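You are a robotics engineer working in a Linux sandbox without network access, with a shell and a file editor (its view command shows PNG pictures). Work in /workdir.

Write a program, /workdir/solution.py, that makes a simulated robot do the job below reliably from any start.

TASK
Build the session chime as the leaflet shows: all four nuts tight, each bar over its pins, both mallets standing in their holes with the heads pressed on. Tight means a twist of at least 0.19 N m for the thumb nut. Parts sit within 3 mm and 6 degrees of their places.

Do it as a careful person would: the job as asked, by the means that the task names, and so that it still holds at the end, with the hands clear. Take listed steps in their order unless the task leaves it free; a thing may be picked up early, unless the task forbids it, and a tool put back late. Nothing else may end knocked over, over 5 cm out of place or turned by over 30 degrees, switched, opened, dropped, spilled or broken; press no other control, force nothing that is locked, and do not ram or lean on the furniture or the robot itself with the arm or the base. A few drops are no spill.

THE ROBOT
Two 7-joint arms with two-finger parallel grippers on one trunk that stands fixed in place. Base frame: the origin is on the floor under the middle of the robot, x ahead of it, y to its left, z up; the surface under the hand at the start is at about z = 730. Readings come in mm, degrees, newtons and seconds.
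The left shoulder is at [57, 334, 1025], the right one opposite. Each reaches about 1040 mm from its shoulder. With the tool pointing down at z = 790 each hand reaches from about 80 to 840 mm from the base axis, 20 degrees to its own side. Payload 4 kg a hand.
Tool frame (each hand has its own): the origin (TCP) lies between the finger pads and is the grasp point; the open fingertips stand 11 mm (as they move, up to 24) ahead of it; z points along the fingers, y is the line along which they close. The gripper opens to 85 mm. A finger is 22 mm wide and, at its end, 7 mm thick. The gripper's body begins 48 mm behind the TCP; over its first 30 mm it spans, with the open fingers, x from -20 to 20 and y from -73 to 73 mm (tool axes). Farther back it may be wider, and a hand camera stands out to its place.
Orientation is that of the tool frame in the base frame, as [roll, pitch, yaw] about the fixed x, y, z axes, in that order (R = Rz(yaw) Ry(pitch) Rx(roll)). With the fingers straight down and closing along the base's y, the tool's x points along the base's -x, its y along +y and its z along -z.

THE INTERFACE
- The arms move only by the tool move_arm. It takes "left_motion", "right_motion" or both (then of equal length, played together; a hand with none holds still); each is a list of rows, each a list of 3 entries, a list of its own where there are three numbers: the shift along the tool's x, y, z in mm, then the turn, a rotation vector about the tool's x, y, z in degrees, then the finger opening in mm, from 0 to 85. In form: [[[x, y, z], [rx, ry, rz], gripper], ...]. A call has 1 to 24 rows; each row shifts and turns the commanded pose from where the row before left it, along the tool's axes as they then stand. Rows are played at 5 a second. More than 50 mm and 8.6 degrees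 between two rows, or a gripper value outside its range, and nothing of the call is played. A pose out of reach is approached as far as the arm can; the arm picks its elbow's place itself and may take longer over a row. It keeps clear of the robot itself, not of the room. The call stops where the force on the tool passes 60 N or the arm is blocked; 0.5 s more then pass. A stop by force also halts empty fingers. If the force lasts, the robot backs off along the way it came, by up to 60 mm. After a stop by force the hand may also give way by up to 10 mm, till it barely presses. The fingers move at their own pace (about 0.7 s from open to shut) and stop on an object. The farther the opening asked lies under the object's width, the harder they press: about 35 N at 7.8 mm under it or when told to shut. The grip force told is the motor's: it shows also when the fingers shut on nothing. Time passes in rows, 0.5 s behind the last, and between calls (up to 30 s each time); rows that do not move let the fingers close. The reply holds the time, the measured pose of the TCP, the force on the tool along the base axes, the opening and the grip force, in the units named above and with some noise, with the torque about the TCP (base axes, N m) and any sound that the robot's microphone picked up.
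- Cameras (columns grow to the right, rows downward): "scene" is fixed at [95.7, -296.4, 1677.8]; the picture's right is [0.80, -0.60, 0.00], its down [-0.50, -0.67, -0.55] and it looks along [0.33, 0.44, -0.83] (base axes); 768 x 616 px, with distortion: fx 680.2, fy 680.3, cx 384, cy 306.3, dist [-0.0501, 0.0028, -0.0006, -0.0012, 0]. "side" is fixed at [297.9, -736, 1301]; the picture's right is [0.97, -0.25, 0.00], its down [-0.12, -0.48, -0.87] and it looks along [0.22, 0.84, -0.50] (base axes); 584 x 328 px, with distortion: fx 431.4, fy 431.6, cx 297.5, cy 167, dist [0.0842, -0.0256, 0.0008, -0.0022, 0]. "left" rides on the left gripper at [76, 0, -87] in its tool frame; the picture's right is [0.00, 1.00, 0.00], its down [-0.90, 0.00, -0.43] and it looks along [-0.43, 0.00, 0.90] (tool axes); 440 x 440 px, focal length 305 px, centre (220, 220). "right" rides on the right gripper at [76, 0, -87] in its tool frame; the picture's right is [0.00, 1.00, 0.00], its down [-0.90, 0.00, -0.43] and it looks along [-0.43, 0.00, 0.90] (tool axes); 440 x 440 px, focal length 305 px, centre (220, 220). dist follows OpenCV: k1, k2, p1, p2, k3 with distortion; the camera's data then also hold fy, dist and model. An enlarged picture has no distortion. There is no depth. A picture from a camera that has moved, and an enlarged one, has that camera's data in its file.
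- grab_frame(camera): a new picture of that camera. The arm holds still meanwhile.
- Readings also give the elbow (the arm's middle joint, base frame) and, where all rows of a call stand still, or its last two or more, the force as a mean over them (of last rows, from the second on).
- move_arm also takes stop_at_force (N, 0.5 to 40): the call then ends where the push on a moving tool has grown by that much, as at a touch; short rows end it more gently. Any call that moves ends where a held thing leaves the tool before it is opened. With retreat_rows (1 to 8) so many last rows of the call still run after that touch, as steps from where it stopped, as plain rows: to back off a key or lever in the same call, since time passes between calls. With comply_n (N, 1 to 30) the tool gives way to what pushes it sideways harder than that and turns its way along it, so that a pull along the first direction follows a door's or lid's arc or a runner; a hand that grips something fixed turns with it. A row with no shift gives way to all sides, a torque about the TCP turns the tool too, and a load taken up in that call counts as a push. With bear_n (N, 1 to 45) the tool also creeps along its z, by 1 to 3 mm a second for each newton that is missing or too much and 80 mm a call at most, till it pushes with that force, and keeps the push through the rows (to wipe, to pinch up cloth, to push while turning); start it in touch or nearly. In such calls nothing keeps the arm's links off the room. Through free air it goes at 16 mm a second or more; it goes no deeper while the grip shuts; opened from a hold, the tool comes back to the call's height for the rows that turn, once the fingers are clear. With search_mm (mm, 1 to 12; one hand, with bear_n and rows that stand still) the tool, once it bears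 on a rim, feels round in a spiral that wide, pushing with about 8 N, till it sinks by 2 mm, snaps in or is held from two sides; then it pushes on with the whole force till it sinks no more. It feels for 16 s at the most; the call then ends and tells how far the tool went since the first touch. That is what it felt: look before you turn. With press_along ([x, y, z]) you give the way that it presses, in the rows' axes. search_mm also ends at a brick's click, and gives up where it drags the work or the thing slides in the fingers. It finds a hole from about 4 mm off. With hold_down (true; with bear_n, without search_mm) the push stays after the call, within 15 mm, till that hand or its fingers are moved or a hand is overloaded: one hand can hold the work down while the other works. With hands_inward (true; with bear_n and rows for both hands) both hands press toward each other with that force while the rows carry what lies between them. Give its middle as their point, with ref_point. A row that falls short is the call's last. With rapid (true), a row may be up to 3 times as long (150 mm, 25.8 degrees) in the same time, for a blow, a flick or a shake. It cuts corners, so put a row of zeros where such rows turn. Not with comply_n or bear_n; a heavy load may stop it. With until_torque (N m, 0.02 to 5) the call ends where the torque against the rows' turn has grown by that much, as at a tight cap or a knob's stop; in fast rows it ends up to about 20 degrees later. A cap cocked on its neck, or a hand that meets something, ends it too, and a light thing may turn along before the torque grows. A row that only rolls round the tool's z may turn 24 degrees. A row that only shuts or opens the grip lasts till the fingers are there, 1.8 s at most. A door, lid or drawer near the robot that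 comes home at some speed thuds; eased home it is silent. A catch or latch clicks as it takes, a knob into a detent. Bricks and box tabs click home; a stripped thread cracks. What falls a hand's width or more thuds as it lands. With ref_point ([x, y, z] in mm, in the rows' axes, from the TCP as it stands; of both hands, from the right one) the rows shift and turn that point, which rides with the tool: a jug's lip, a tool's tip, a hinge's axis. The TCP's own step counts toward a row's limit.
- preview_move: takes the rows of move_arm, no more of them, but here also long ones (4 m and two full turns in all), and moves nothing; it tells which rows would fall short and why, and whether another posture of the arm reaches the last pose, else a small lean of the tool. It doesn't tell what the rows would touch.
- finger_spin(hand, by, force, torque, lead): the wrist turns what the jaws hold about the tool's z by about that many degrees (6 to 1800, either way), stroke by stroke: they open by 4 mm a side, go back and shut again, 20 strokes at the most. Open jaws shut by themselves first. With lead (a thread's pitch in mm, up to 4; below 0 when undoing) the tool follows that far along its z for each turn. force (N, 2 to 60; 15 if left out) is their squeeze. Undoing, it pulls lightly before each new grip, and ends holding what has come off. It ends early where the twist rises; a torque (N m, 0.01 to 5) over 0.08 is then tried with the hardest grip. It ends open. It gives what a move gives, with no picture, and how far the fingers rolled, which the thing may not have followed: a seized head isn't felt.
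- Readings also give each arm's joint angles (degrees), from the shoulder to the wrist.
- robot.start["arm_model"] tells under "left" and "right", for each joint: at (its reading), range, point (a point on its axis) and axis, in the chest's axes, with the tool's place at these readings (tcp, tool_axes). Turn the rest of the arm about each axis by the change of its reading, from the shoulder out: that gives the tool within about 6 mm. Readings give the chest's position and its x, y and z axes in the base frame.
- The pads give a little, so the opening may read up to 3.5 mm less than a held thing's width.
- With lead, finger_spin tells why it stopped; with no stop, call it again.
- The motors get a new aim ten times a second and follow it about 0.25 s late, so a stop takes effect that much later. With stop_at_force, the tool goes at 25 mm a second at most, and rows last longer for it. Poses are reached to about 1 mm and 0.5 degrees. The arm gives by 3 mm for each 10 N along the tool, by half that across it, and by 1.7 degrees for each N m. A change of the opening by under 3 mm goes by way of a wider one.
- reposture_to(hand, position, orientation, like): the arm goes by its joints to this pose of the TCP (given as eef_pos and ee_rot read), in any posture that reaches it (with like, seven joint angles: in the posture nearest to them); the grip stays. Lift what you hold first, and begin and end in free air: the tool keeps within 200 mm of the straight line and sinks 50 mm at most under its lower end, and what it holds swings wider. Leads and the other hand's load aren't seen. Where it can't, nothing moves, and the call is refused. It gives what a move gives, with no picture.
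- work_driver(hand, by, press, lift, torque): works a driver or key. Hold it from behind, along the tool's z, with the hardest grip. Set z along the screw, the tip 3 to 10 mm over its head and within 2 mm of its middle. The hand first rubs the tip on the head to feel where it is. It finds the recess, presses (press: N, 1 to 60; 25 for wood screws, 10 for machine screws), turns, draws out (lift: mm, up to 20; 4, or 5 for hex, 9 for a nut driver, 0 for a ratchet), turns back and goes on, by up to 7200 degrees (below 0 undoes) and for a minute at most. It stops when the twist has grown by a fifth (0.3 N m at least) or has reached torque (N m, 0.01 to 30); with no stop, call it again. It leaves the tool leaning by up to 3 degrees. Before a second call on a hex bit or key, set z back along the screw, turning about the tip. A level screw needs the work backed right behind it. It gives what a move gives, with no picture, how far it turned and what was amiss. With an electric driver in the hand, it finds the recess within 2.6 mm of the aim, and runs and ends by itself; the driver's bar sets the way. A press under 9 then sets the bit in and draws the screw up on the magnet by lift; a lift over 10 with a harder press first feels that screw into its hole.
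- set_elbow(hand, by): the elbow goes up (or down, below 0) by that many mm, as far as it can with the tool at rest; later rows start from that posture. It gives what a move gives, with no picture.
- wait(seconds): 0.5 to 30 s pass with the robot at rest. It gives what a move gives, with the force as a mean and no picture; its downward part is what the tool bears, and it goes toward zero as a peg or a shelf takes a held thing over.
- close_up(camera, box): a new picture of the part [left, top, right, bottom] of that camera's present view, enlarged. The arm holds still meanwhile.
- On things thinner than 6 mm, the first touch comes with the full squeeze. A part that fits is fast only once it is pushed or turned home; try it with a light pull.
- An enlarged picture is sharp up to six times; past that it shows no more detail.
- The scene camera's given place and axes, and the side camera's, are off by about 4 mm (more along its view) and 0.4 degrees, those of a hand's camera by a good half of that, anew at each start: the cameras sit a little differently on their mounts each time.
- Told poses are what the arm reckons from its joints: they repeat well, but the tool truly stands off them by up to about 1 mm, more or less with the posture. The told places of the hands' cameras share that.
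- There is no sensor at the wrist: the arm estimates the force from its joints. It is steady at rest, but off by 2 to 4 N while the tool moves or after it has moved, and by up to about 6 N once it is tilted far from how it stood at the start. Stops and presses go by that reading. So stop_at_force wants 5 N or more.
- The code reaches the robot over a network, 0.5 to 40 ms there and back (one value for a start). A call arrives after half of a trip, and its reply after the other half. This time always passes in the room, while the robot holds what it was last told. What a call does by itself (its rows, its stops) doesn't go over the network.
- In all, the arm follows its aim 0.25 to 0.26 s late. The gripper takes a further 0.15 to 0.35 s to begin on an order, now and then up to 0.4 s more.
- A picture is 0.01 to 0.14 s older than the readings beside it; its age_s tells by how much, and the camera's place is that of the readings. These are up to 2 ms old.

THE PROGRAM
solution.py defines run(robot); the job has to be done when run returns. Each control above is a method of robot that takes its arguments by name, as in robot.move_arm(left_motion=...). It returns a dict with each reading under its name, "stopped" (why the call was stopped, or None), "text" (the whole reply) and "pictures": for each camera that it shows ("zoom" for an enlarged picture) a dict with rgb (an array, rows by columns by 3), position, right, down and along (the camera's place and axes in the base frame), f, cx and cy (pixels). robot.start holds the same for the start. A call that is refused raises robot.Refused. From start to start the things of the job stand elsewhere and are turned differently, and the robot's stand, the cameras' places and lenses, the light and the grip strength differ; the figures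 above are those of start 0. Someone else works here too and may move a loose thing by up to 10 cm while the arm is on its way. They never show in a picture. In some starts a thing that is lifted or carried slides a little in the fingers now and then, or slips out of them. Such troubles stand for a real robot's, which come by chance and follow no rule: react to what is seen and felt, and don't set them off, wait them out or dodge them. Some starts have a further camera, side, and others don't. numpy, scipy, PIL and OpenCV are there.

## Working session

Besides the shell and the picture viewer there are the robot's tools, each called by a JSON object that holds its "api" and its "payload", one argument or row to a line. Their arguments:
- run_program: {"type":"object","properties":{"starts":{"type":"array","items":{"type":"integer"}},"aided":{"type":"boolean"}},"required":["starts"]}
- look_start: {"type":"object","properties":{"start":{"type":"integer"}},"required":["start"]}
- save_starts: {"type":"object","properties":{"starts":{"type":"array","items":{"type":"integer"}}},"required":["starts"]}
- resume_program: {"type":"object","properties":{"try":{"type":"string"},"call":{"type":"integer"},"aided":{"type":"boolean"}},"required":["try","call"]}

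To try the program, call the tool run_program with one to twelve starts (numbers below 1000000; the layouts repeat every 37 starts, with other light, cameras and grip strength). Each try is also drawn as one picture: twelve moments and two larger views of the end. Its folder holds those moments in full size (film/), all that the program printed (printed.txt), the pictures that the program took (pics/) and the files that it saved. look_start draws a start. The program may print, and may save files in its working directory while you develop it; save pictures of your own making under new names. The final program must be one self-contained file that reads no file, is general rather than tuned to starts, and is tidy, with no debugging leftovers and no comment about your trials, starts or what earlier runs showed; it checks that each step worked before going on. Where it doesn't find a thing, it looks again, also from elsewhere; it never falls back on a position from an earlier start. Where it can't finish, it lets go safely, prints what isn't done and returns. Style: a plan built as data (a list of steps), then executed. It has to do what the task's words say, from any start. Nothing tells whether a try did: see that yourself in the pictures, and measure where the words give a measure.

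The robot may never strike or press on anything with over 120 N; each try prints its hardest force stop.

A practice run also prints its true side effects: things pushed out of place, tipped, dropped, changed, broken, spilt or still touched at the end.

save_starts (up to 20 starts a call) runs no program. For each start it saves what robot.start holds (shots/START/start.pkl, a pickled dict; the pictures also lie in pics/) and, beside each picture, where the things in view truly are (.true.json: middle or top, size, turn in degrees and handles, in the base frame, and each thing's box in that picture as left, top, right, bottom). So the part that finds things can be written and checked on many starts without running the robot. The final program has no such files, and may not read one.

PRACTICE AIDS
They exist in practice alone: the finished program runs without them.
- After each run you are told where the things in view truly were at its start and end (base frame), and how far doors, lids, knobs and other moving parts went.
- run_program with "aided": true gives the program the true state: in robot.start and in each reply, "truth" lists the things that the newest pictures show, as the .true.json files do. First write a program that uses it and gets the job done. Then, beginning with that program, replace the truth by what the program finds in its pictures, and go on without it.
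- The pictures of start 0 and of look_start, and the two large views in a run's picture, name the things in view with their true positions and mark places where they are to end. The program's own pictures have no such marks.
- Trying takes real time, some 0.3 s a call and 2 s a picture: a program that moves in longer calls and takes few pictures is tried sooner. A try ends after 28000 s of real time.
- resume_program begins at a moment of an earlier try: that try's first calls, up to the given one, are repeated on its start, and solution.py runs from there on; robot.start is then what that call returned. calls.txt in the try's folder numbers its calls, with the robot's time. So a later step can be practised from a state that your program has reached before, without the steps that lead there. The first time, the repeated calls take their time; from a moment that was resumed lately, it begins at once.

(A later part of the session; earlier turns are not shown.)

```bash
cd /workdir && ls && wc -l src/*.py
```

```text
__pycache__
ba.py
cal.pkl
cx.py
cy.py
dg.py
dr.py
dv.py
ed.py
exp0.py
lg
m2.py
mk
mon.txt
mont.py
pics
pk.py
runs
shots
solution.py
src
src_v1
src_v2
src_v3
src_v4
start0
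t1.py
t10.py
t11.py
t12.py
t13.py
t14.py
t15.py
t16.py
t17.py
t18.py
t19.py
t2.py
t20.py
t21.py
t22.py
t23.py
t24.py
t25.py
t26.py
t27.py
t28.py
t29.py
t3.py
t30.py
t31.py
t32.py
t33.py
t34.py
t35.py
t36.py
t37.py
t38.py
t39.py
t4.py
t40.py
t41.py
t42.py
t43.py
t44.py
t45.py
t46.py
t47.py
t48.py
t5.py
t6.py
t7.py
t8.py
t9.py
topv.py
tr.py
v
   410 src/a_core.py
   311 src/b_vision.py
   248 src/c_parts.py
   272 src/d_find.py
    34 src/dev.py
   236 src/e_plan.py
   696 src/f_job.py
    24 src/x_collect.py
    47 src/x_drop.py
    29 src/x_fast.py
    11 src/x_hand.py
     1 src/x_none.py
    14 src/x_pink.py
    63 src/x_right.py
   123 src/x_try.py
  2519 total
```

```bash
cd /workdir && cat src/a_core.py
```

```text
"""Builds the session chime: rails, thumb nuts, bars, mallet sticks and heads.

Lengths are in mm, angles in degrees, poses are 4 x 4 matrices in the base frame.
"""
import contextlib
import functools
import itertools
import math
from collections import namedtuple

import cv2
import numpy as np
from scipy import ndimage, optimize
from scipy.spatial.transform import Rotation


class Trouble(Exception):
    """A step did not work out; it may be tried again."""


class BoxMoved(Trouble):
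    """The box is not where it was last seen."""


class NoWay(Trouble):
    """The hand cannot get to a pose from where it stands."""


def note(*words):
    print(*words)


# ---------------------------------------------------------------- geometry

def vec(*values):
    return np.array(values, float)


UP = vec(0, 0, 1)


def unit(v):
    return v / np.maximum(np.linalg.norm(v, axis=-1, keepdims=True), 1e-9)


def rot(vector):
    return cv2.Rodrigues(np.radians(np.asarray(vector, float)))[0]


def rotvec(R):
    return Rotation.from_matrix(R).as_rotvec(degrees=True)


def frame(position=(0, 0, 0), R=np.eye(3)):
    T = np.eye(4)
    T[:3, :3], T[:3, 3] = R, position
    return T


def flat(x, y, z, yaw=0.0):
    return frame((x, y, z), rot((0, 0, yaw)))


def inv(T):
    return frame(-T[:3, :3].T @ T[:3, 3], T[:3, :3].T)


def apply(T, points):
    return np.asarray(points, float) @ T[:3, :3].T + T[:3, 3]


def shifted(T, shift):
    return frame(T[:3, 3] + shift, T[:3, :3])


def backed(tool, distance):
    return tool @ frame((0, 0, -distance))


def heading(v):
    return math.degrees(math.atan2(v[1], v[0]))


def direction(angle):
    return vec(math.cos(math.radians(angle)), math.sin(math.radians(angle)), 0)


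def wrap(angle, period=360.0):
    return (angle + period / 2) % period - period / 2


def angle_between(a, b):
    return np.degrees(np.arccos(np.clip(unit(a) @ unit(b), -1, 1)))


def swing(a, b):
    """The shortest turn that takes direction a to direction b, as a rotation vector."""
    return unit(np.cross(a, b)) * angle_between(a, b)


def tool_rotation(yaw, tilt=(0, 0, 0)):
    """Fingers down with the camera toward yaw, then tilted by a level rotation vector."""
    return rot(tilt) @ rot((0, 0, yaw)) @ np.diag([1.0, -1.0, -1.0])


def yaw_and_tilt(R):
    tilt = swing(-UP, R[:, 2])
    return heading((rot(tilt).T @ R)[:, 0]), tilt


def lean(toward, angle):
    """The tilt that swings the fingers from straight down toward a heading."""
    return angle * direction(toward - 90)


# ---------------------------------------------------------------- blocks
# Solids are arrays with one row for each block: its middle, half sizes and rotation.

NOTHING = np.empty((0, 15))


def corners(xs, ys, zs):
    return np.array(list(itertools.product(xs, ys, zs)), float)


def block(xs, ys, zs):
    ends = np.array([xs, ys, zs], float)
    return np.r_[ends.mean(1), np.abs(ends[:, 1] - ends[:, 0]) / 2, np.eye(3).ravel()][None]


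def posed(pose, blocks):
    turned = pose[:3, :3] @ blocks[:, 6:].reshape(-1, 3, 3)
    return np.hstack([apply(pose, blocks[:, :3]), blocks[:, 3:6], turned.reshape(-1, 9)])


def block_corners(blocks, margin=0.0):
    signs = corners((-1, 1), (-1, 1), (-1, 1))
    return blocks[:, None, :3] + np.einsum("nij,nkj->nki", blocks[:, 6:].reshape(-1, 3, 3),
                                           signs * (blocks[:, None, 3:6] + margin))


def gap(these, those, enough=40.0):
    """A lower bound of the distance between two solids, negative where they overlap."""
    spread = lambda b: np.einsum("nij,nj->ni", np.abs(b[:, 6:].reshape(-1, 3, 3)), b[:, 3:6])
    apart = np.abs(these[:, None, :3] - those[:, :3]) - spread(these)[:, None] - spread(those)
    i, k = np.nonzero(apart.max(-1) < enough)
    if not len(i):
        return enough
    a, b = these[i], those[k]
    A, B, offset = a[:, 6:].reshape(-1, 3, 3), b[:, 6:].reshape(-1, 3, 3), b[:, :3] - a[:, :3]
    across = np.abs(A.transpose(0, 2, 1) @ B)
    on_a = np.abs(np.einsum("nij,ni->nj", A, offset)) - a[:, 3:6] - np.einsum("nij,nj->ni", across, b[:, 3:6])
    on_b = np.abs(np.einsum("nij,ni->nj", B, offset)) - b[:, 3:6] - np.einsum("nij,ni->nj", across, a[:, 3:6])
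    return min(enough, np.hstack([on_a, on_b, apart[i, k]]).max(1).min())


def shaded(points, eye, blocks):
    """Which of the points a block hides from the eye."""
    middle, size = points.mean(0), np.ptp(points, axis=0).max() + 150
    blocks = blocks[np.linalg.norm(blocks[:, :3] - middle, axis=1) - np.linalg.norm(blocks[:, 3:6], axis=1) < size]
    R, half = blocks[:, 6:].reshape(-1, 3, 3), blocks[:, 3:6] - 0.4
    start = np.einsum("nij,pni->pnj", R, points[:, None] - blocks[:, :3])
    way = np.einsum("nij,pi->pnj", R, eye - points) + 1e-9
    a, b = (-half - start) / way, (half - start) / way
    return (np.maximum(np.minimum(a, b).max(-1), 0.012) < np.maximum(a, b).min(-1)).any(1)


# ---------------------------------------------------------------- arms

ROW_SHIFT, ROW_TURN, CALL_ROWS = 40.0, 8.3, 24
UPPER_ARM, FOREARM, WRIST_TO_TCP = 421.0, 314.5, 309.5
NEAREST, ARM_SPAN, STEEPEST, STRAIGHTEST = 265.0, 728.0, 82.0, 7.0
# Walls may stand beside the table, so elbows and hands keep within these distances from its middle.
ELBOW_ROOM, HAND_ROOM = 485.0, 560.0


class Posture(namedtuple("Posture", "stretch rise bend twist elbow")):
    """stretch: from shoulder to wrist. rise: of the upper arm. bend and twist: of the last two joints."""

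    def cramped(self):
        return self.stretch < NEAREST or self.rise > STEEPEST or self.bend < STRAIGHTEST

    def passable(self):
        return NEAREST - 30 < self.stretch < ARM_SPAN + 6 and self.bend > 0 and abs(self.elbow[1]) < ELBOW_ROOM + 10

    def near_wall(self):
        """Whether the elbow, which the arm places by itself, might swing out too far."""
        return abs(self.elbow[1]) > ELBOW_ROOM - 60 or self.stretch < NEAREST + 50


def fingertip(opening):
    """How far the fingertips stand ahead of the TCP."""
    return 24.0 - 57.0 * (0.998 - np.sqrt(1 - (opening / 114.0 - 0.087) ** 2))


class Arm:
    def __init__(self, robot, name):
        self.robot, self.name = robot, name
        start = robot.start
        model = start["arm_model"][name]
        chest = frame(start["chest position"], np.array(start["chest axes"]).T)
        self.shoulder = apply(chest, model["point"][1])
        self.side = 1 if name == "left" else -1
        self.ready = frame((500, 334 * self.side, 1080), tool_rotation(0))
        self.rest = frame((715, 420 * self.side, 1285), tool_rotation(0, lean(0, 60)))
        self.bias, self.sounds = np.zeros(3), ""
        self.read(start)
        self.aim = self.pose.copy()
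        self.opening = 85.0
        self.told_mount = inv(self.pose) @ camera_frame(start["pictures"][name])
        self.focal = start["pictures"][name]["f"]
        self.mount_error, self.table_tone = np.eye(4), None
        self.setbacks = []

    def read(self, reply):
        get = lambda key: np.array(reply[f"{self.name}_{key}"], float)
        self.pose = frame(get("eef_pos") - self.bias,
                          Rotation.from_euler("xyz", get("ee_rot"), degrees=True).as_matrix())
        self.joints, self.force, self.moment = get("joint angles"), get("ft_force"), get("moment")
        self.width, self.elbow = float(get("grip_width")), get("elbow")
        self.stopped, self.text, self.reply = reply["stopped"], reply["text"], reply
        self.sounds += "".join(line for line in self.text.splitlines() if line.startswith("heard"))

    def send(self, control, **arguments):
        try:
            self.read(getattr(self.robot, control)(**arguments))
        except self.robot.Refused as refusal:
            raise Trouble(f"{control} was refused: {refusal}") from refusal

    @property
    def position(self):
        return self.pose[:3, 3]

    def correct(self, error):
        """Takes a measured error out of the arm's readings."""
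        self.bias = self.bias + error
        self.pose, self.aim = shifted(self.pose, -error), shifted(self.aim, -error)

    def resting(self):
        return np.linalg.norm(self.position - self.rest[:3, 3]) < 15

    def posture(self, pose):
        """How the arm stands at the pose with its elbow up."""
        wrist = pose[:3, 3] - WRIST_TO_TCP * pose[:3, 2] - self.shoulder
        stretch, out = math.hypot(*wrist), direction(heading(wrist))
        spread = (UPPER_ARM ** 2 + stretch ** 2 - FOREARM ** 2) / (2 * UPPER_ARM * stretch)
        rise = math.asin(wrist[2] / stretch) + math.acos(min(spread, 1))
        elbow = UPPER_ARM * (math.cos(rise) * out + math.sin(rise) * UP)
        x, y, z = (wrist - elbow) @ pose[:3, :3]
        inward = pose[:3, :3] @ vec(y, -x, 0) @ vec(-out[1], out[0], 0)
        hinge = vec(y, -x, 0) * np.sign(inward)
        return Posture(stretch, math.degrees(rise), math.degrees(math.atan2(inward, z)),
                       math.degrees(math.atan2(hinge[0], -hinge[1])), self.shoulder + elbow)

    def reaches(self, pose, margin=0.0):
        posture = self.posture(pose)
        return (posture.stretch < ARM_SPAN - margin and posture.bend < 110 and abs(posture.elbow[1]) < ELBOW_ROOM
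                and not posture.cramped())

    def azimuth(self, point):
        return heading(point - self.shoulder)

    def twist(self, pose):
        return self.posture(pose).twist

    def present_twist(self, pose):
        """The twist at a pose on the present way, which may lie past half a turn."""
        if abs(wrap(self.twist(pose) - self.twist(self.pose))) > 20:
            return self.twist(pose)
        by_joint = -self.side * self.joints[6]
        return by_joint + wrap(self.twist(pose) - by_joint)

    def path(self, start, goal, step=ROW_SHIFT):
        """Poses on the straight line to the goal; the wrist turns through the middle of its range."""
        (yaw0, tilt0), (yaw1, tilt1) = yaw_and_tilt(start[:3, :3]), yaw_and_tilt(goal[:3, :3])
        turn = wrap(yaw1 - yaw0)
        if abs(turn) > 20:
            turn += 360 * round((self.twist(goal) - self.present_twist(start) - turn) / 360)
        shift = goal[:3, 3] - start[:3, 3]
        count = int(np.ceil(max(1e-3, np.linalg.norm(shift) / step,
                                np.hypot(turn, np.linalg.norm(tilt1 - tilt0)) / (ROW_TURN - 0.3))))
        return [frame(start[:3, 3] + s * shift, tool_rotation(yaw0 + s * turn, tilt0 + s * (tilt1 - tilt0)))
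                for s in np.arange(1, count + 1) / count]

    def rows(self, poses):
        rows, last = [], self.aim
        for pose in poses:
            step = inv(last) @ pose
            rows.append([step[:3, 3].tolist(), rotvec(step[:3, :3]).tolist(), float(self.opening)])
            last = pose
        return rows

    def play(self, poses, **options):
        """Sends the poses as rows; False if the motion was stopped on the way."""
        wary = not options and len(poses) > 7 and any(self.posture(pose).near_wall() for pose in poses)
        size = 4 if wary else CALL_ROWS
        for first in range(0, len(poses), size):
            if wary:
                self.raise_elbow()
            part = poses[first:first + size]
            self.send("move_arm", **{f"{self.name}_motion": self.rows(part)}, **options)
            self.aim = self.pose.copy() if self.stopped or "commanded pose" in self.text else part[-1]
            trace(self, options)
            if self.stopped or "out of reach" in self.text and first + size < len(poses):
                return False
        return True

    def route(self, goals, step=ROW_SHIFT):
        poses, last = [], self.aim
        for goal in goals:
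            poses += self.path(last, goal, step)[:-1] + [goal, goal]
            last = goal
        return poses

    def come_to(self, poses):
        """Plays the poses in free air and lets the hand come to rest at the last."""
        arrived = self.play(poses + [poses[-1]])
        if arrived and np.linalg.norm(self.position - poses[-1][:3, 3]) > 4:
            arrived = self.play([poses[-1]] * 6)
        off = inv(poses[-1]) @ self.pose
        distance, turn = np.linalg.norm(off[:3, 3]), rotvec(off[:3, :3])
        if not arrived or distance > 8 or np.linalg.norm(turn) > 3:
            log("SHORT", show(off), extra(self.text))  # dev
            self.aim = self.pose.copy()
            raise Trouble(f"the {self.name} arm did not get there ({self.stopped or 'out of reach'})")
        self.aim = self.aim @ frame((0.9 if distance > 1.2 else 0.4) * off[:3, 3], rot(0.4 * turn))

    def go(self, *goals, opening=None, step=ROW_SHIFT):
        if opening is not None:
            self.opening = opening
        self.come_to(self.route(goals, step))

    def settle(self, goal, points, tolerance=0.45):
        """Goes to the goal and corrects till the points, given in the tool's frame, stand over their places."""
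        self.go(goal, step=15)
        for attempt in range(6):
            miss = (apply(goal, points) - apply(self.pose, points))
            turn = rotvec(goal[:3, :3] @ self.pose[:3, :3].T)
            askew = attempt < 3 and abs(turn[2]) > 0.3 and np.linalg.norm(miss[0, :2] - miss[-1, :2]) > 2 * tolerance
            if np.linalg.norm(miss.mean(0)[:2]) < tolerance and not askew:
                return
            aim = frame(self.aim[:3, 3] + 0.8 * miss.mean(0), rot(0.8 * turn[2] * askew * UP) @ self.aim[:3, :3])
            self.come_to([shifted(aim, 2 * UP), aim, aim])

    def feel(self, shift, force=7.0, step=2.0):
        """Moves slowly by the shift; True if the hand touched something on the way."""
        goal = shifted(self.aim, shift)
        return not self.play(self.route([goal], step), stop_at_force=force)

    def close_in(self, goal):
        """Advances along the tool's axis to the goal's depth, or to just short of a touch near it."""
        short = lambda: (goal[:3, 3] - self.position) @ goal[:3, 2]
        for _ in range(3):
            if short() > 0.7 and self.feel(short() * goal[:3, 2], step=3):
                if short() > 2.5:
                    raise Trouble("the fingers met something on the way in")
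                self.go(backed(self.aim, 1.2))
                return

    def grip(self, opening):
        self.opening = opening
        self.play([self.aim])

    def call(self, control, **arguments):
        self.send(control, hand=self.name, **arguments)
        self.aim = self.pose.copy()
        trace(self, control)

    def raise_elbow(self):
        top = self.posture(self.pose).elbow
        if np.linalg.norm(top - self.elbow) > 70 or self.side * self.elbow[1] > max(self.side * top[1] + 15, ELBOW_ROOM - 35):
            self.call("set_elbow", by=float(top[2] - self.elbow[2] + 10))

    def reposture(self, pose):
        """Goes to the pose by the joints, into the posture with the elbow up and the wrist unwound."""
        angles = Rotation.from_matrix(pose[:3, :3]).as_euler("xyz", degrees=True)
        self.call("reposture_to", position=(pose[:3, 3] + self.bias).tolist(), orientation=angles.tolist(),
                  like=[0, 20, 0, 80, 0, 80, 0])

    def unwind(self):
        """Brings an arm that has got into an awkward posture back to the usual one."""
        _, shoulder, swivel, _, forearm, wrist, _ = self.joints
        if min(shoulder, wrist) < 0 or max(abs(swivel), abs(forearm)) > 110:
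            self.play(self.path(self.aim, frame((*self.position[:2], 1080), self.aim[:3, :3])))
            self.reposture(self.ready)

    def camera(self, pose=None):
        return (self.pose if pose is None else pose) @ self.told_mount @ self.mount_error

    def look(self, points=None, margin=8.0):
        """A picture from the hand's camera, enlarged round the points if any are given."""
        box = None
        if points is not None:
            seen = apply(inv(self.camera()), np.atleast_2d(points))
            depth = np.maximum(seen[:, 2:], 20)
            pixels = np.clip(220 + self.focal * seen[:, :2] / depth, 0, 440)
            low, high = pixels.min(0), pixels.max(0)
            half = int(np.clip((high - low).max() / 2 + self.focal * margin / depth.mean(), 37, 220))
            u, v = np.clip(np.round((low + high) / 2).astype(int), half, 440 - half).tolist()
            box = [u - half, v - half, u + half, v + half] if half < 200 else None
        if box:
            picture = self.robot.close_up(camera=self.name, box=box)["pictures"]["zoom"]
        else:
            picture = self.robot.grab_frame(camera=self.name)["pictures"][self.name]
        return View(picture, self)


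def camera_frame(picture):
    R = np.column_stack([picture["right"], picture["down"], picture["along"]])
    return frame(picture["position"], Rotation.from_matrix(R).as_matrix())
```

```bash
cd /workdir && cat src/e_plan.py
```

```text
# ---------------------------------------------------------------- grips

TILTS = (5, 9, 13, 17, 22, 28, 34, 40, 46, 52, 58)
TWIST_LIMIT, LIFT, LOOK_OVER, PULL, ON_ITS_SIDE = 140.0, 30.0, 60.0, 65.0, 103.0


@functools.lru_cache(None)
def hand_solid(opening):
    """The fingertips (the first two blocks), and a little oversize the gripper, camera and wrist."""
    tip, half, knuckle = fingertip(opening), opening / 2, 67 + 0.11 * opening
    fingers = [block(xs, side * (half + vec(0, thickness)), tip - vec(*zs))
               for xs, thickness, zs in (((-11, 11), 7, (0, 9)), ((-11, 11), 14, (9, 38)), ((-16, 16), 33, (35, 56)))
               for side in (-1, 1)]
    return np.vstack(fingers + [block((-21, 21), (-knuckle, knuckle), (-90, min(tip - 54, -42))),
                                block((-42, 42), (-45, 45), (-250, -96)), block((-59, -28), (-24, 24), (-128, -82)),
                                block((40, 104), (-23, 23), (-134, -78)), block((36, 90), (-49, 49), (-180, -138)),
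                                block((-54, 54), (-54, 54), (-365, -250))])


class Grip:
    """A way to take hold of a part: held is the part's pose in the tool's frame once it is gripped.

    offset: how far from its middle. shy: the share of the usual depth by which the fingertips stay back.
    """

    def __init__(self, arm, part, R, offset, shy):
        self.arm, self.part, kind, pose = arm, part, part.kind, part.pose
        if abs(R[:, 1] @ pose[:3, 2]) > 0.7:
            kind, pose = kind.sideways, pose @ flat(0, 0, 0, 180 * (R[:, 2] @ pose[:3, 1] > 0)) @ kind.long_edge
        jaws = R[:, 1] @ pose[:3, :3]
        turn = wrap(heading(jaws) - 90, 180)
        self.kind, self.skew, self.roll = kind, 0.0 if kind.round else abs(turn), math.degrees(math.asin(abs(jaws[2])))
        spare = 18 if kind.round and not shy else 9 if self.skew < 1 else 16
        self.opening = round((kind.grip + 14 * math.sin(math.radians(self.skew))) / math.cos(math.radians(self.skew)) + spare)
        # Closing turns a part that lies askew till it is flat against the pads.
        grasped = pose @ flat(offset, 0, 0, turn)
        tip, asides = fingertip(kind.grip), vec(0, -3, 3, -6, 6, -8, 8, -10, 10, -12, 12)
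        places = (apply(grasped, (0, 0, -kind.waist)) + ((1 - shy) * (kind.depth - kind.waist) - tip) * R[:, 2]
                  + np.outer(asides, R[:, 0]))
        lowest = places[:, 2] + (block_corners(hand_solid(kind.grip)[:2]) @ R[2]).min()
        places += np.outer(np.maximum(part.floor + 1.2 - lowest, 0) / R[2, 2], R[:, 2])
        flanks = (apply(grasped, kind.flanks) - places[:, None]) @ R
        covered = (np.abs(flanks[..., 0]) < 11) & (flanks[..., 2] < tip + 0.01)
        bites = covered.reshape(len(places), 2, -1).mean(2).min(1) * kind.band
        best = np.argmax(np.minimum(bites, 8) - 0.15 * np.abs(asides))
        self.bite, self.tool = bites[best], frame(places[best], R)
        self.held = inv(self.tool) @ grasped @ frame((-offset, 0, 0))
        self.relative = inv(part.pose) @ self.tool

    def cost(self):
        """What speaks against the grip, apart from its tilt and its surroundings."""
        lifted, looking = shifted(self.tool, LIFT * UP), backed(self.tool, self.kind.depth + LOOK_OVER)
        least = 3.6 if self.kind in BARS and self.part.on_table else 2.8
        if self.bite < least or self.skew > 25 or not within_range(self.arm, self.tool, lifted, looking):
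            return np.inf
        return 1.5 * self.roll + 0.4 * self.skew + 3 * max(0, 5 - self.bite) + posture_cost(self.arm, self.tool)


def posture_cost(arm, tool):
    posture = arm.posture(tool)
    return (0.12 * max(0, abs(posture.twist) - 45) + 0.25 * max(0, posture.stretch - ARM_SPAN + 25)
            + 0.2 * max(0, abs(posture.elbow[1]) - ELBOW_ROOM + 60) + 0.03 * max(0, -arm.side * tool[1, 3]))


def within_range(arm, *tools):
    return all(arm.reaches(tool) for tool in tools) and abs(arm.twist(tools[0])) < TWIST_LIMIT


def approaches(arm, part):
    """The tool's rotations and offsets along the part that are worth trying, each with a first cost."""
    kind, azimuth = part.kind, arm.azimuth(part.middle)
    line = part.pose[:3, 2 if kind.round else 0]
    ways = [azimuth + aside for aside in range(0, 360, 20)]
    if abs(line[2]) < 0.97:
        ways += [heading(line), heading(-line)]
    level_jaws = [tool_rotation(toward, lean(toward, tilt)) for toward in ways for tilt in TILTS]
    rotations = []
    for z in [-UP] + [R[:, 2] for R in level_jaws]:
        y = unit(np.cross(z, unit(line * (0, 0, 1)) if abs(line[2]) > 0.997 else line))
        rotations += [np.column_stack([np.cross(y, z) * side, y * side, z]) for side in (-1, 1) if y.any()]
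    if abs(line[2]) > 0.997:
        rotations += [tool_rotation(azimuth + yaw) for yaw in range(-135, 136, 15)]
        rotations += [R @ rot((0, 0, turn)) for R in level_jaws if kind.round for turn in range(-160, 180, 20) if turn]
    if kind in BARS and part.on_table:
        rotations += [R @ rot((0, 0, skew)) for R in rotations for skew in (-22, -11, 11, 22)]
        rotations += [R for R in level_jaws if abs(R[:, 1] @ line) < 0.43]
    offsets = (0,) if kind.round else (0, -35, 35, -70, 70) if kind is RAIL else (0, -12, 12, -26, 26)
    if kind in BARS and part.strayed:
        offsets += tuple(kind.length * vec(-0.3, 0.3, -0.41, 0.41))
    shies, options = (0, 0.5, 0.8) if part.strayed else (0,), []
    for R in rotations:
        upright = abs(R[:, 1] @ part.pose[:3, 2])
        sideways = not kind.round and upright > 0.93
        if (sideways or upright < (0.5 if part.strayed and not kind.round else 0.36)) and arm.reaches(frame(part.middle, R), -25 - offsets[-1]):
            places = PIN_PITCH * vec(-0.5, 0.5, -1.5, 1.5) if sideways and kind is RAIL else offsets
            options += [(0.5 * angle_between(R[:, 2], -UP) + abs(offset) * (0.15 if kind is RAIL else 0.3) + 15 * shy, R, offset, shy)
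                        for offset in places for shy in shies]
    return options


def pullings(arm, part):
    """Ways to pull a part over the table with the shut fingertips: each is a cost, whether they hook it,
    and the tool's first and last pose.

    Fingertips that press on top of the part shift it. Hooked behind one end of a bar, they turn it toward the arm.
    """
    kind, azimuth, hand = part.kind, arm.azimuth(part.middle), hand_solid(0)
    across = abs(part.pose[:3, 0] @ direction(azimuth + 90))
    spots = [(0, False)] + [(share * kind.length, False) for share in (-0.41, -0.17, 0.17, 0.41) if not kind.round]
    spots += [(share * kind.length, True) for share in (-0.3, 0.3) if kind in BARS and across > 0.4]
    far = np.clip((np.linalg.norm((np.abs(part.middle) - np.abs(arm.shoulder))[:2]) - 650) / 150, 0.1, 1) if part.strayed else 1
    veers = (0, -40, 40, -80, 80, -120, 120, 180) if part.strayed else (0, -40, 40)
    for (offset, hooked), aside, tilt in itertools.product(spots, (0, -10, 10, -20, 20, -30, 30, -45, 45, -70, 70), (0, *TILTS)):
        toward, spot = azimuth + aside, part.middle + offset * part.pose[:3, 0]
        point = vec(*spot[:2], TABLE + 1.5 if hooked else part.heights.max())
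        while hooked and gap(posed(touching(point, toward, tilt), hand), part.solid) < 5:
            point = point + 3 * direction(toward)
        first = touching(point, toward, tilt)
        if within_range(arm, first, shifted(first, LIFT * UP)) and gap(posed(first, hand), part.solid[1:]) > 1:
            for pull in [-PULL * direction(toward + veer) for veer in ([0] if hooked else veers)]:
                last = touching(point + pull, toward, 0.85 * tilt)
                gain = far * (spot + pull - part.middle) @ direction(azimuth)
                if within_range(arm, last, shifted(last, LIFT * UP)):
                    yield 0.3 * tilt + 0.2 * abs(aside) + gain - 60 * hooked * across, hooked, first, last


def touching(point, toward, tilt):
    """The tool's pose that sets the lowest edge of the shut fingertips on the point."""
    R = tool_rotation(toward, lean(toward, tilt))
    return frame(point - lowest_tip(R), R)


def lowest_tip(R):
    """The lowest point of the shut fingers, from the TCP."""
    tips = block_corners(posed(frame(R=R), hand_solid(0)[:2])).reshape(-1, 3)
    return tips[tips[:, 2] < tips[:, 2].min() + 0.5].mean(0)


def laying(kind, held):
    """The tool's pose that puts the held part on the table, at the origin, and the tilt that the part is left with.

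    The part is turned as nearly upright as the hand allows, if that is enough to right it or to lay it on its side.
    """
    level = tool_rotation(0)
    for way in (UP, -UP):
        turn = swing(level @ held[:3, :3] @ kind.up, way)
        for angle in [*np.arange(min(np.linalg.norm(turn), 70), 0, -3), 0]:
            tool = frame(R=rot(angle * unit(turn)) @ level)
            part = Part(kind, tool @ held)
            hand = block_corners(posed(tool, hand_solid(kind.release)))[..., 2].min(1)
            floor = min(part.heights.min(), hand[:2].min())
            if part.heights.min() - floor < 5 and hand[2:].min() - floor > 3 and hand[4:].min() - floor > 8:
                break
        if part.tilt < (ON_ITS_SIDE if kind.round else kind.rights):
            break
    return shifted(tool, vec(*-part.middle[:2], TABLE - floor)), part.tilt


def room(tool, opening, obstacles, standoffs=(0, 25, 60)):
    """The hand's least distance from the obstacles on its way in along its axis."""
    hand = hand_solid(opening)
    return min(min(gap(posed(backed(tool, standoff), hand), obstacles, 10) for standoff in standoffs),
               gap(posed(tool, hand[4:]), TABLE_TOP, 10))


def cheapest(options, extra_cost):
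    """The option with the least cost, and that cost. The extra part of it is worked out only as far as it can matter."""
    best, least = None, np.inf
    for cost, option in sorted(options, key=lambda pair: pair[0]):
        if cost >= least:
            break
        total = cost + extra_cost(option, least - cost)
        if total < least:
            best, least = option, total
    return best, least


def crowding(distance, least=0.3):
    return np.inf if distance < least else 1.5 * max(0, 8 - distance)


def placing(arm, kind, held, goal, rise, obstacles):
    """The best of the part's equivalent poses at the goal for this hold, and its cost."""
    options = []
    for turn in range(0, 360, 15 if kind.round else 180):
        pose = goal @ flat(0, 0, 0, turn)
        tool = pose @ inv(held)
        if within_range(arm, tool, shifted(tool, rise * UP), backed(tool, kind.depth + LOOK_OVER)):
            options.append((posture_cost(arm, tool) + 0.01 * abs(arm.twist(tool)), pose))
    return cheapest(options, lambda pose, _: 0.5 * crowding(room(pose @ inv(held), kind.grip + 5, obstacles), -1))


def aimed(arm, point, distance, yaw, tilt):
    """The tool's pose that shows the point a little above the middle of the hand camera's picture."""
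    R = tool_rotation(yaw, tilt)
    camera = frame(R=R) @ arm.told_mount
    return frame(point - distance * camera[:3, :3] @ unit(vec(0, -0.17, 1)) - camera[:3, 3], R)


def raised(arm, tool, height):
    """The pose at that height, moved toward the shoulder or away from it as far as the arm's range asks."""
    tool = frame((*tool[:2, 3], max(height, tool[2, 3])), tool[:3, :3])
    for _ in range(60):
        posture = arm.posture(tool)
        outward = -1 if posture.stretch > ARM_SPAN else int(posture.cramped())
        if not outward:
            break
        tool = shifted(tool, 5 * outward * direction(arm.azimuth(apply(tool, (0, 0, -WRIST_TO_TCP)))))
    return tool


def safe_way(arm, goal, leaving, solid, obstacles):
    """Goals that lead up, across and down to the goal, as low as clears the obstacles; and by how much.

    The hand has the first of the two shapes on the way up, and the second from there on.
    """
    start, best = arm.aim, (None, -np.inf)
    clearance = lambda poses, shape, enough: min(gap(posed(pose, shape), obstacles, enough) for pose in poses)
    for rise in (0, 15, 30, 50, 75, 105, 140, 180, 230):
        height = max(start[2, 3], goal[2, 3]) + rise
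        up, over = raised(arm, start, height), raised(arm, goal, height)
        ends = min(clearance(arm.path(start, up, 20), leaving, 6), clearance(arm.path(over, goal, 20), solid, 6))
        middle = vec(470, np.clip((up[1, 3] + over[1, 3]) / 2, -250, 250), height)
        for turning in ([], [frame(middle, tool_rotation(yaw_and_tilt(end[:3, :3])[0])) for end in (up, over)]):
            goals = [up] + turning + [over]
            across = [up] + [pose for a, b in zip(goals, goals[1:]) for pose in arm.path(a, b, 20)]
            if not all(arm.posture(pose).passable() for pose in across[1:]):
                continue
            margin = min(clearance(across, solid, 16), 16 + 4 * min(ends - 2, 0))
            if margin >= 16:
                return goals + [goal], margin
            if margin > best[1] + 1:
                best = goals + [goal], margin
    return best
```

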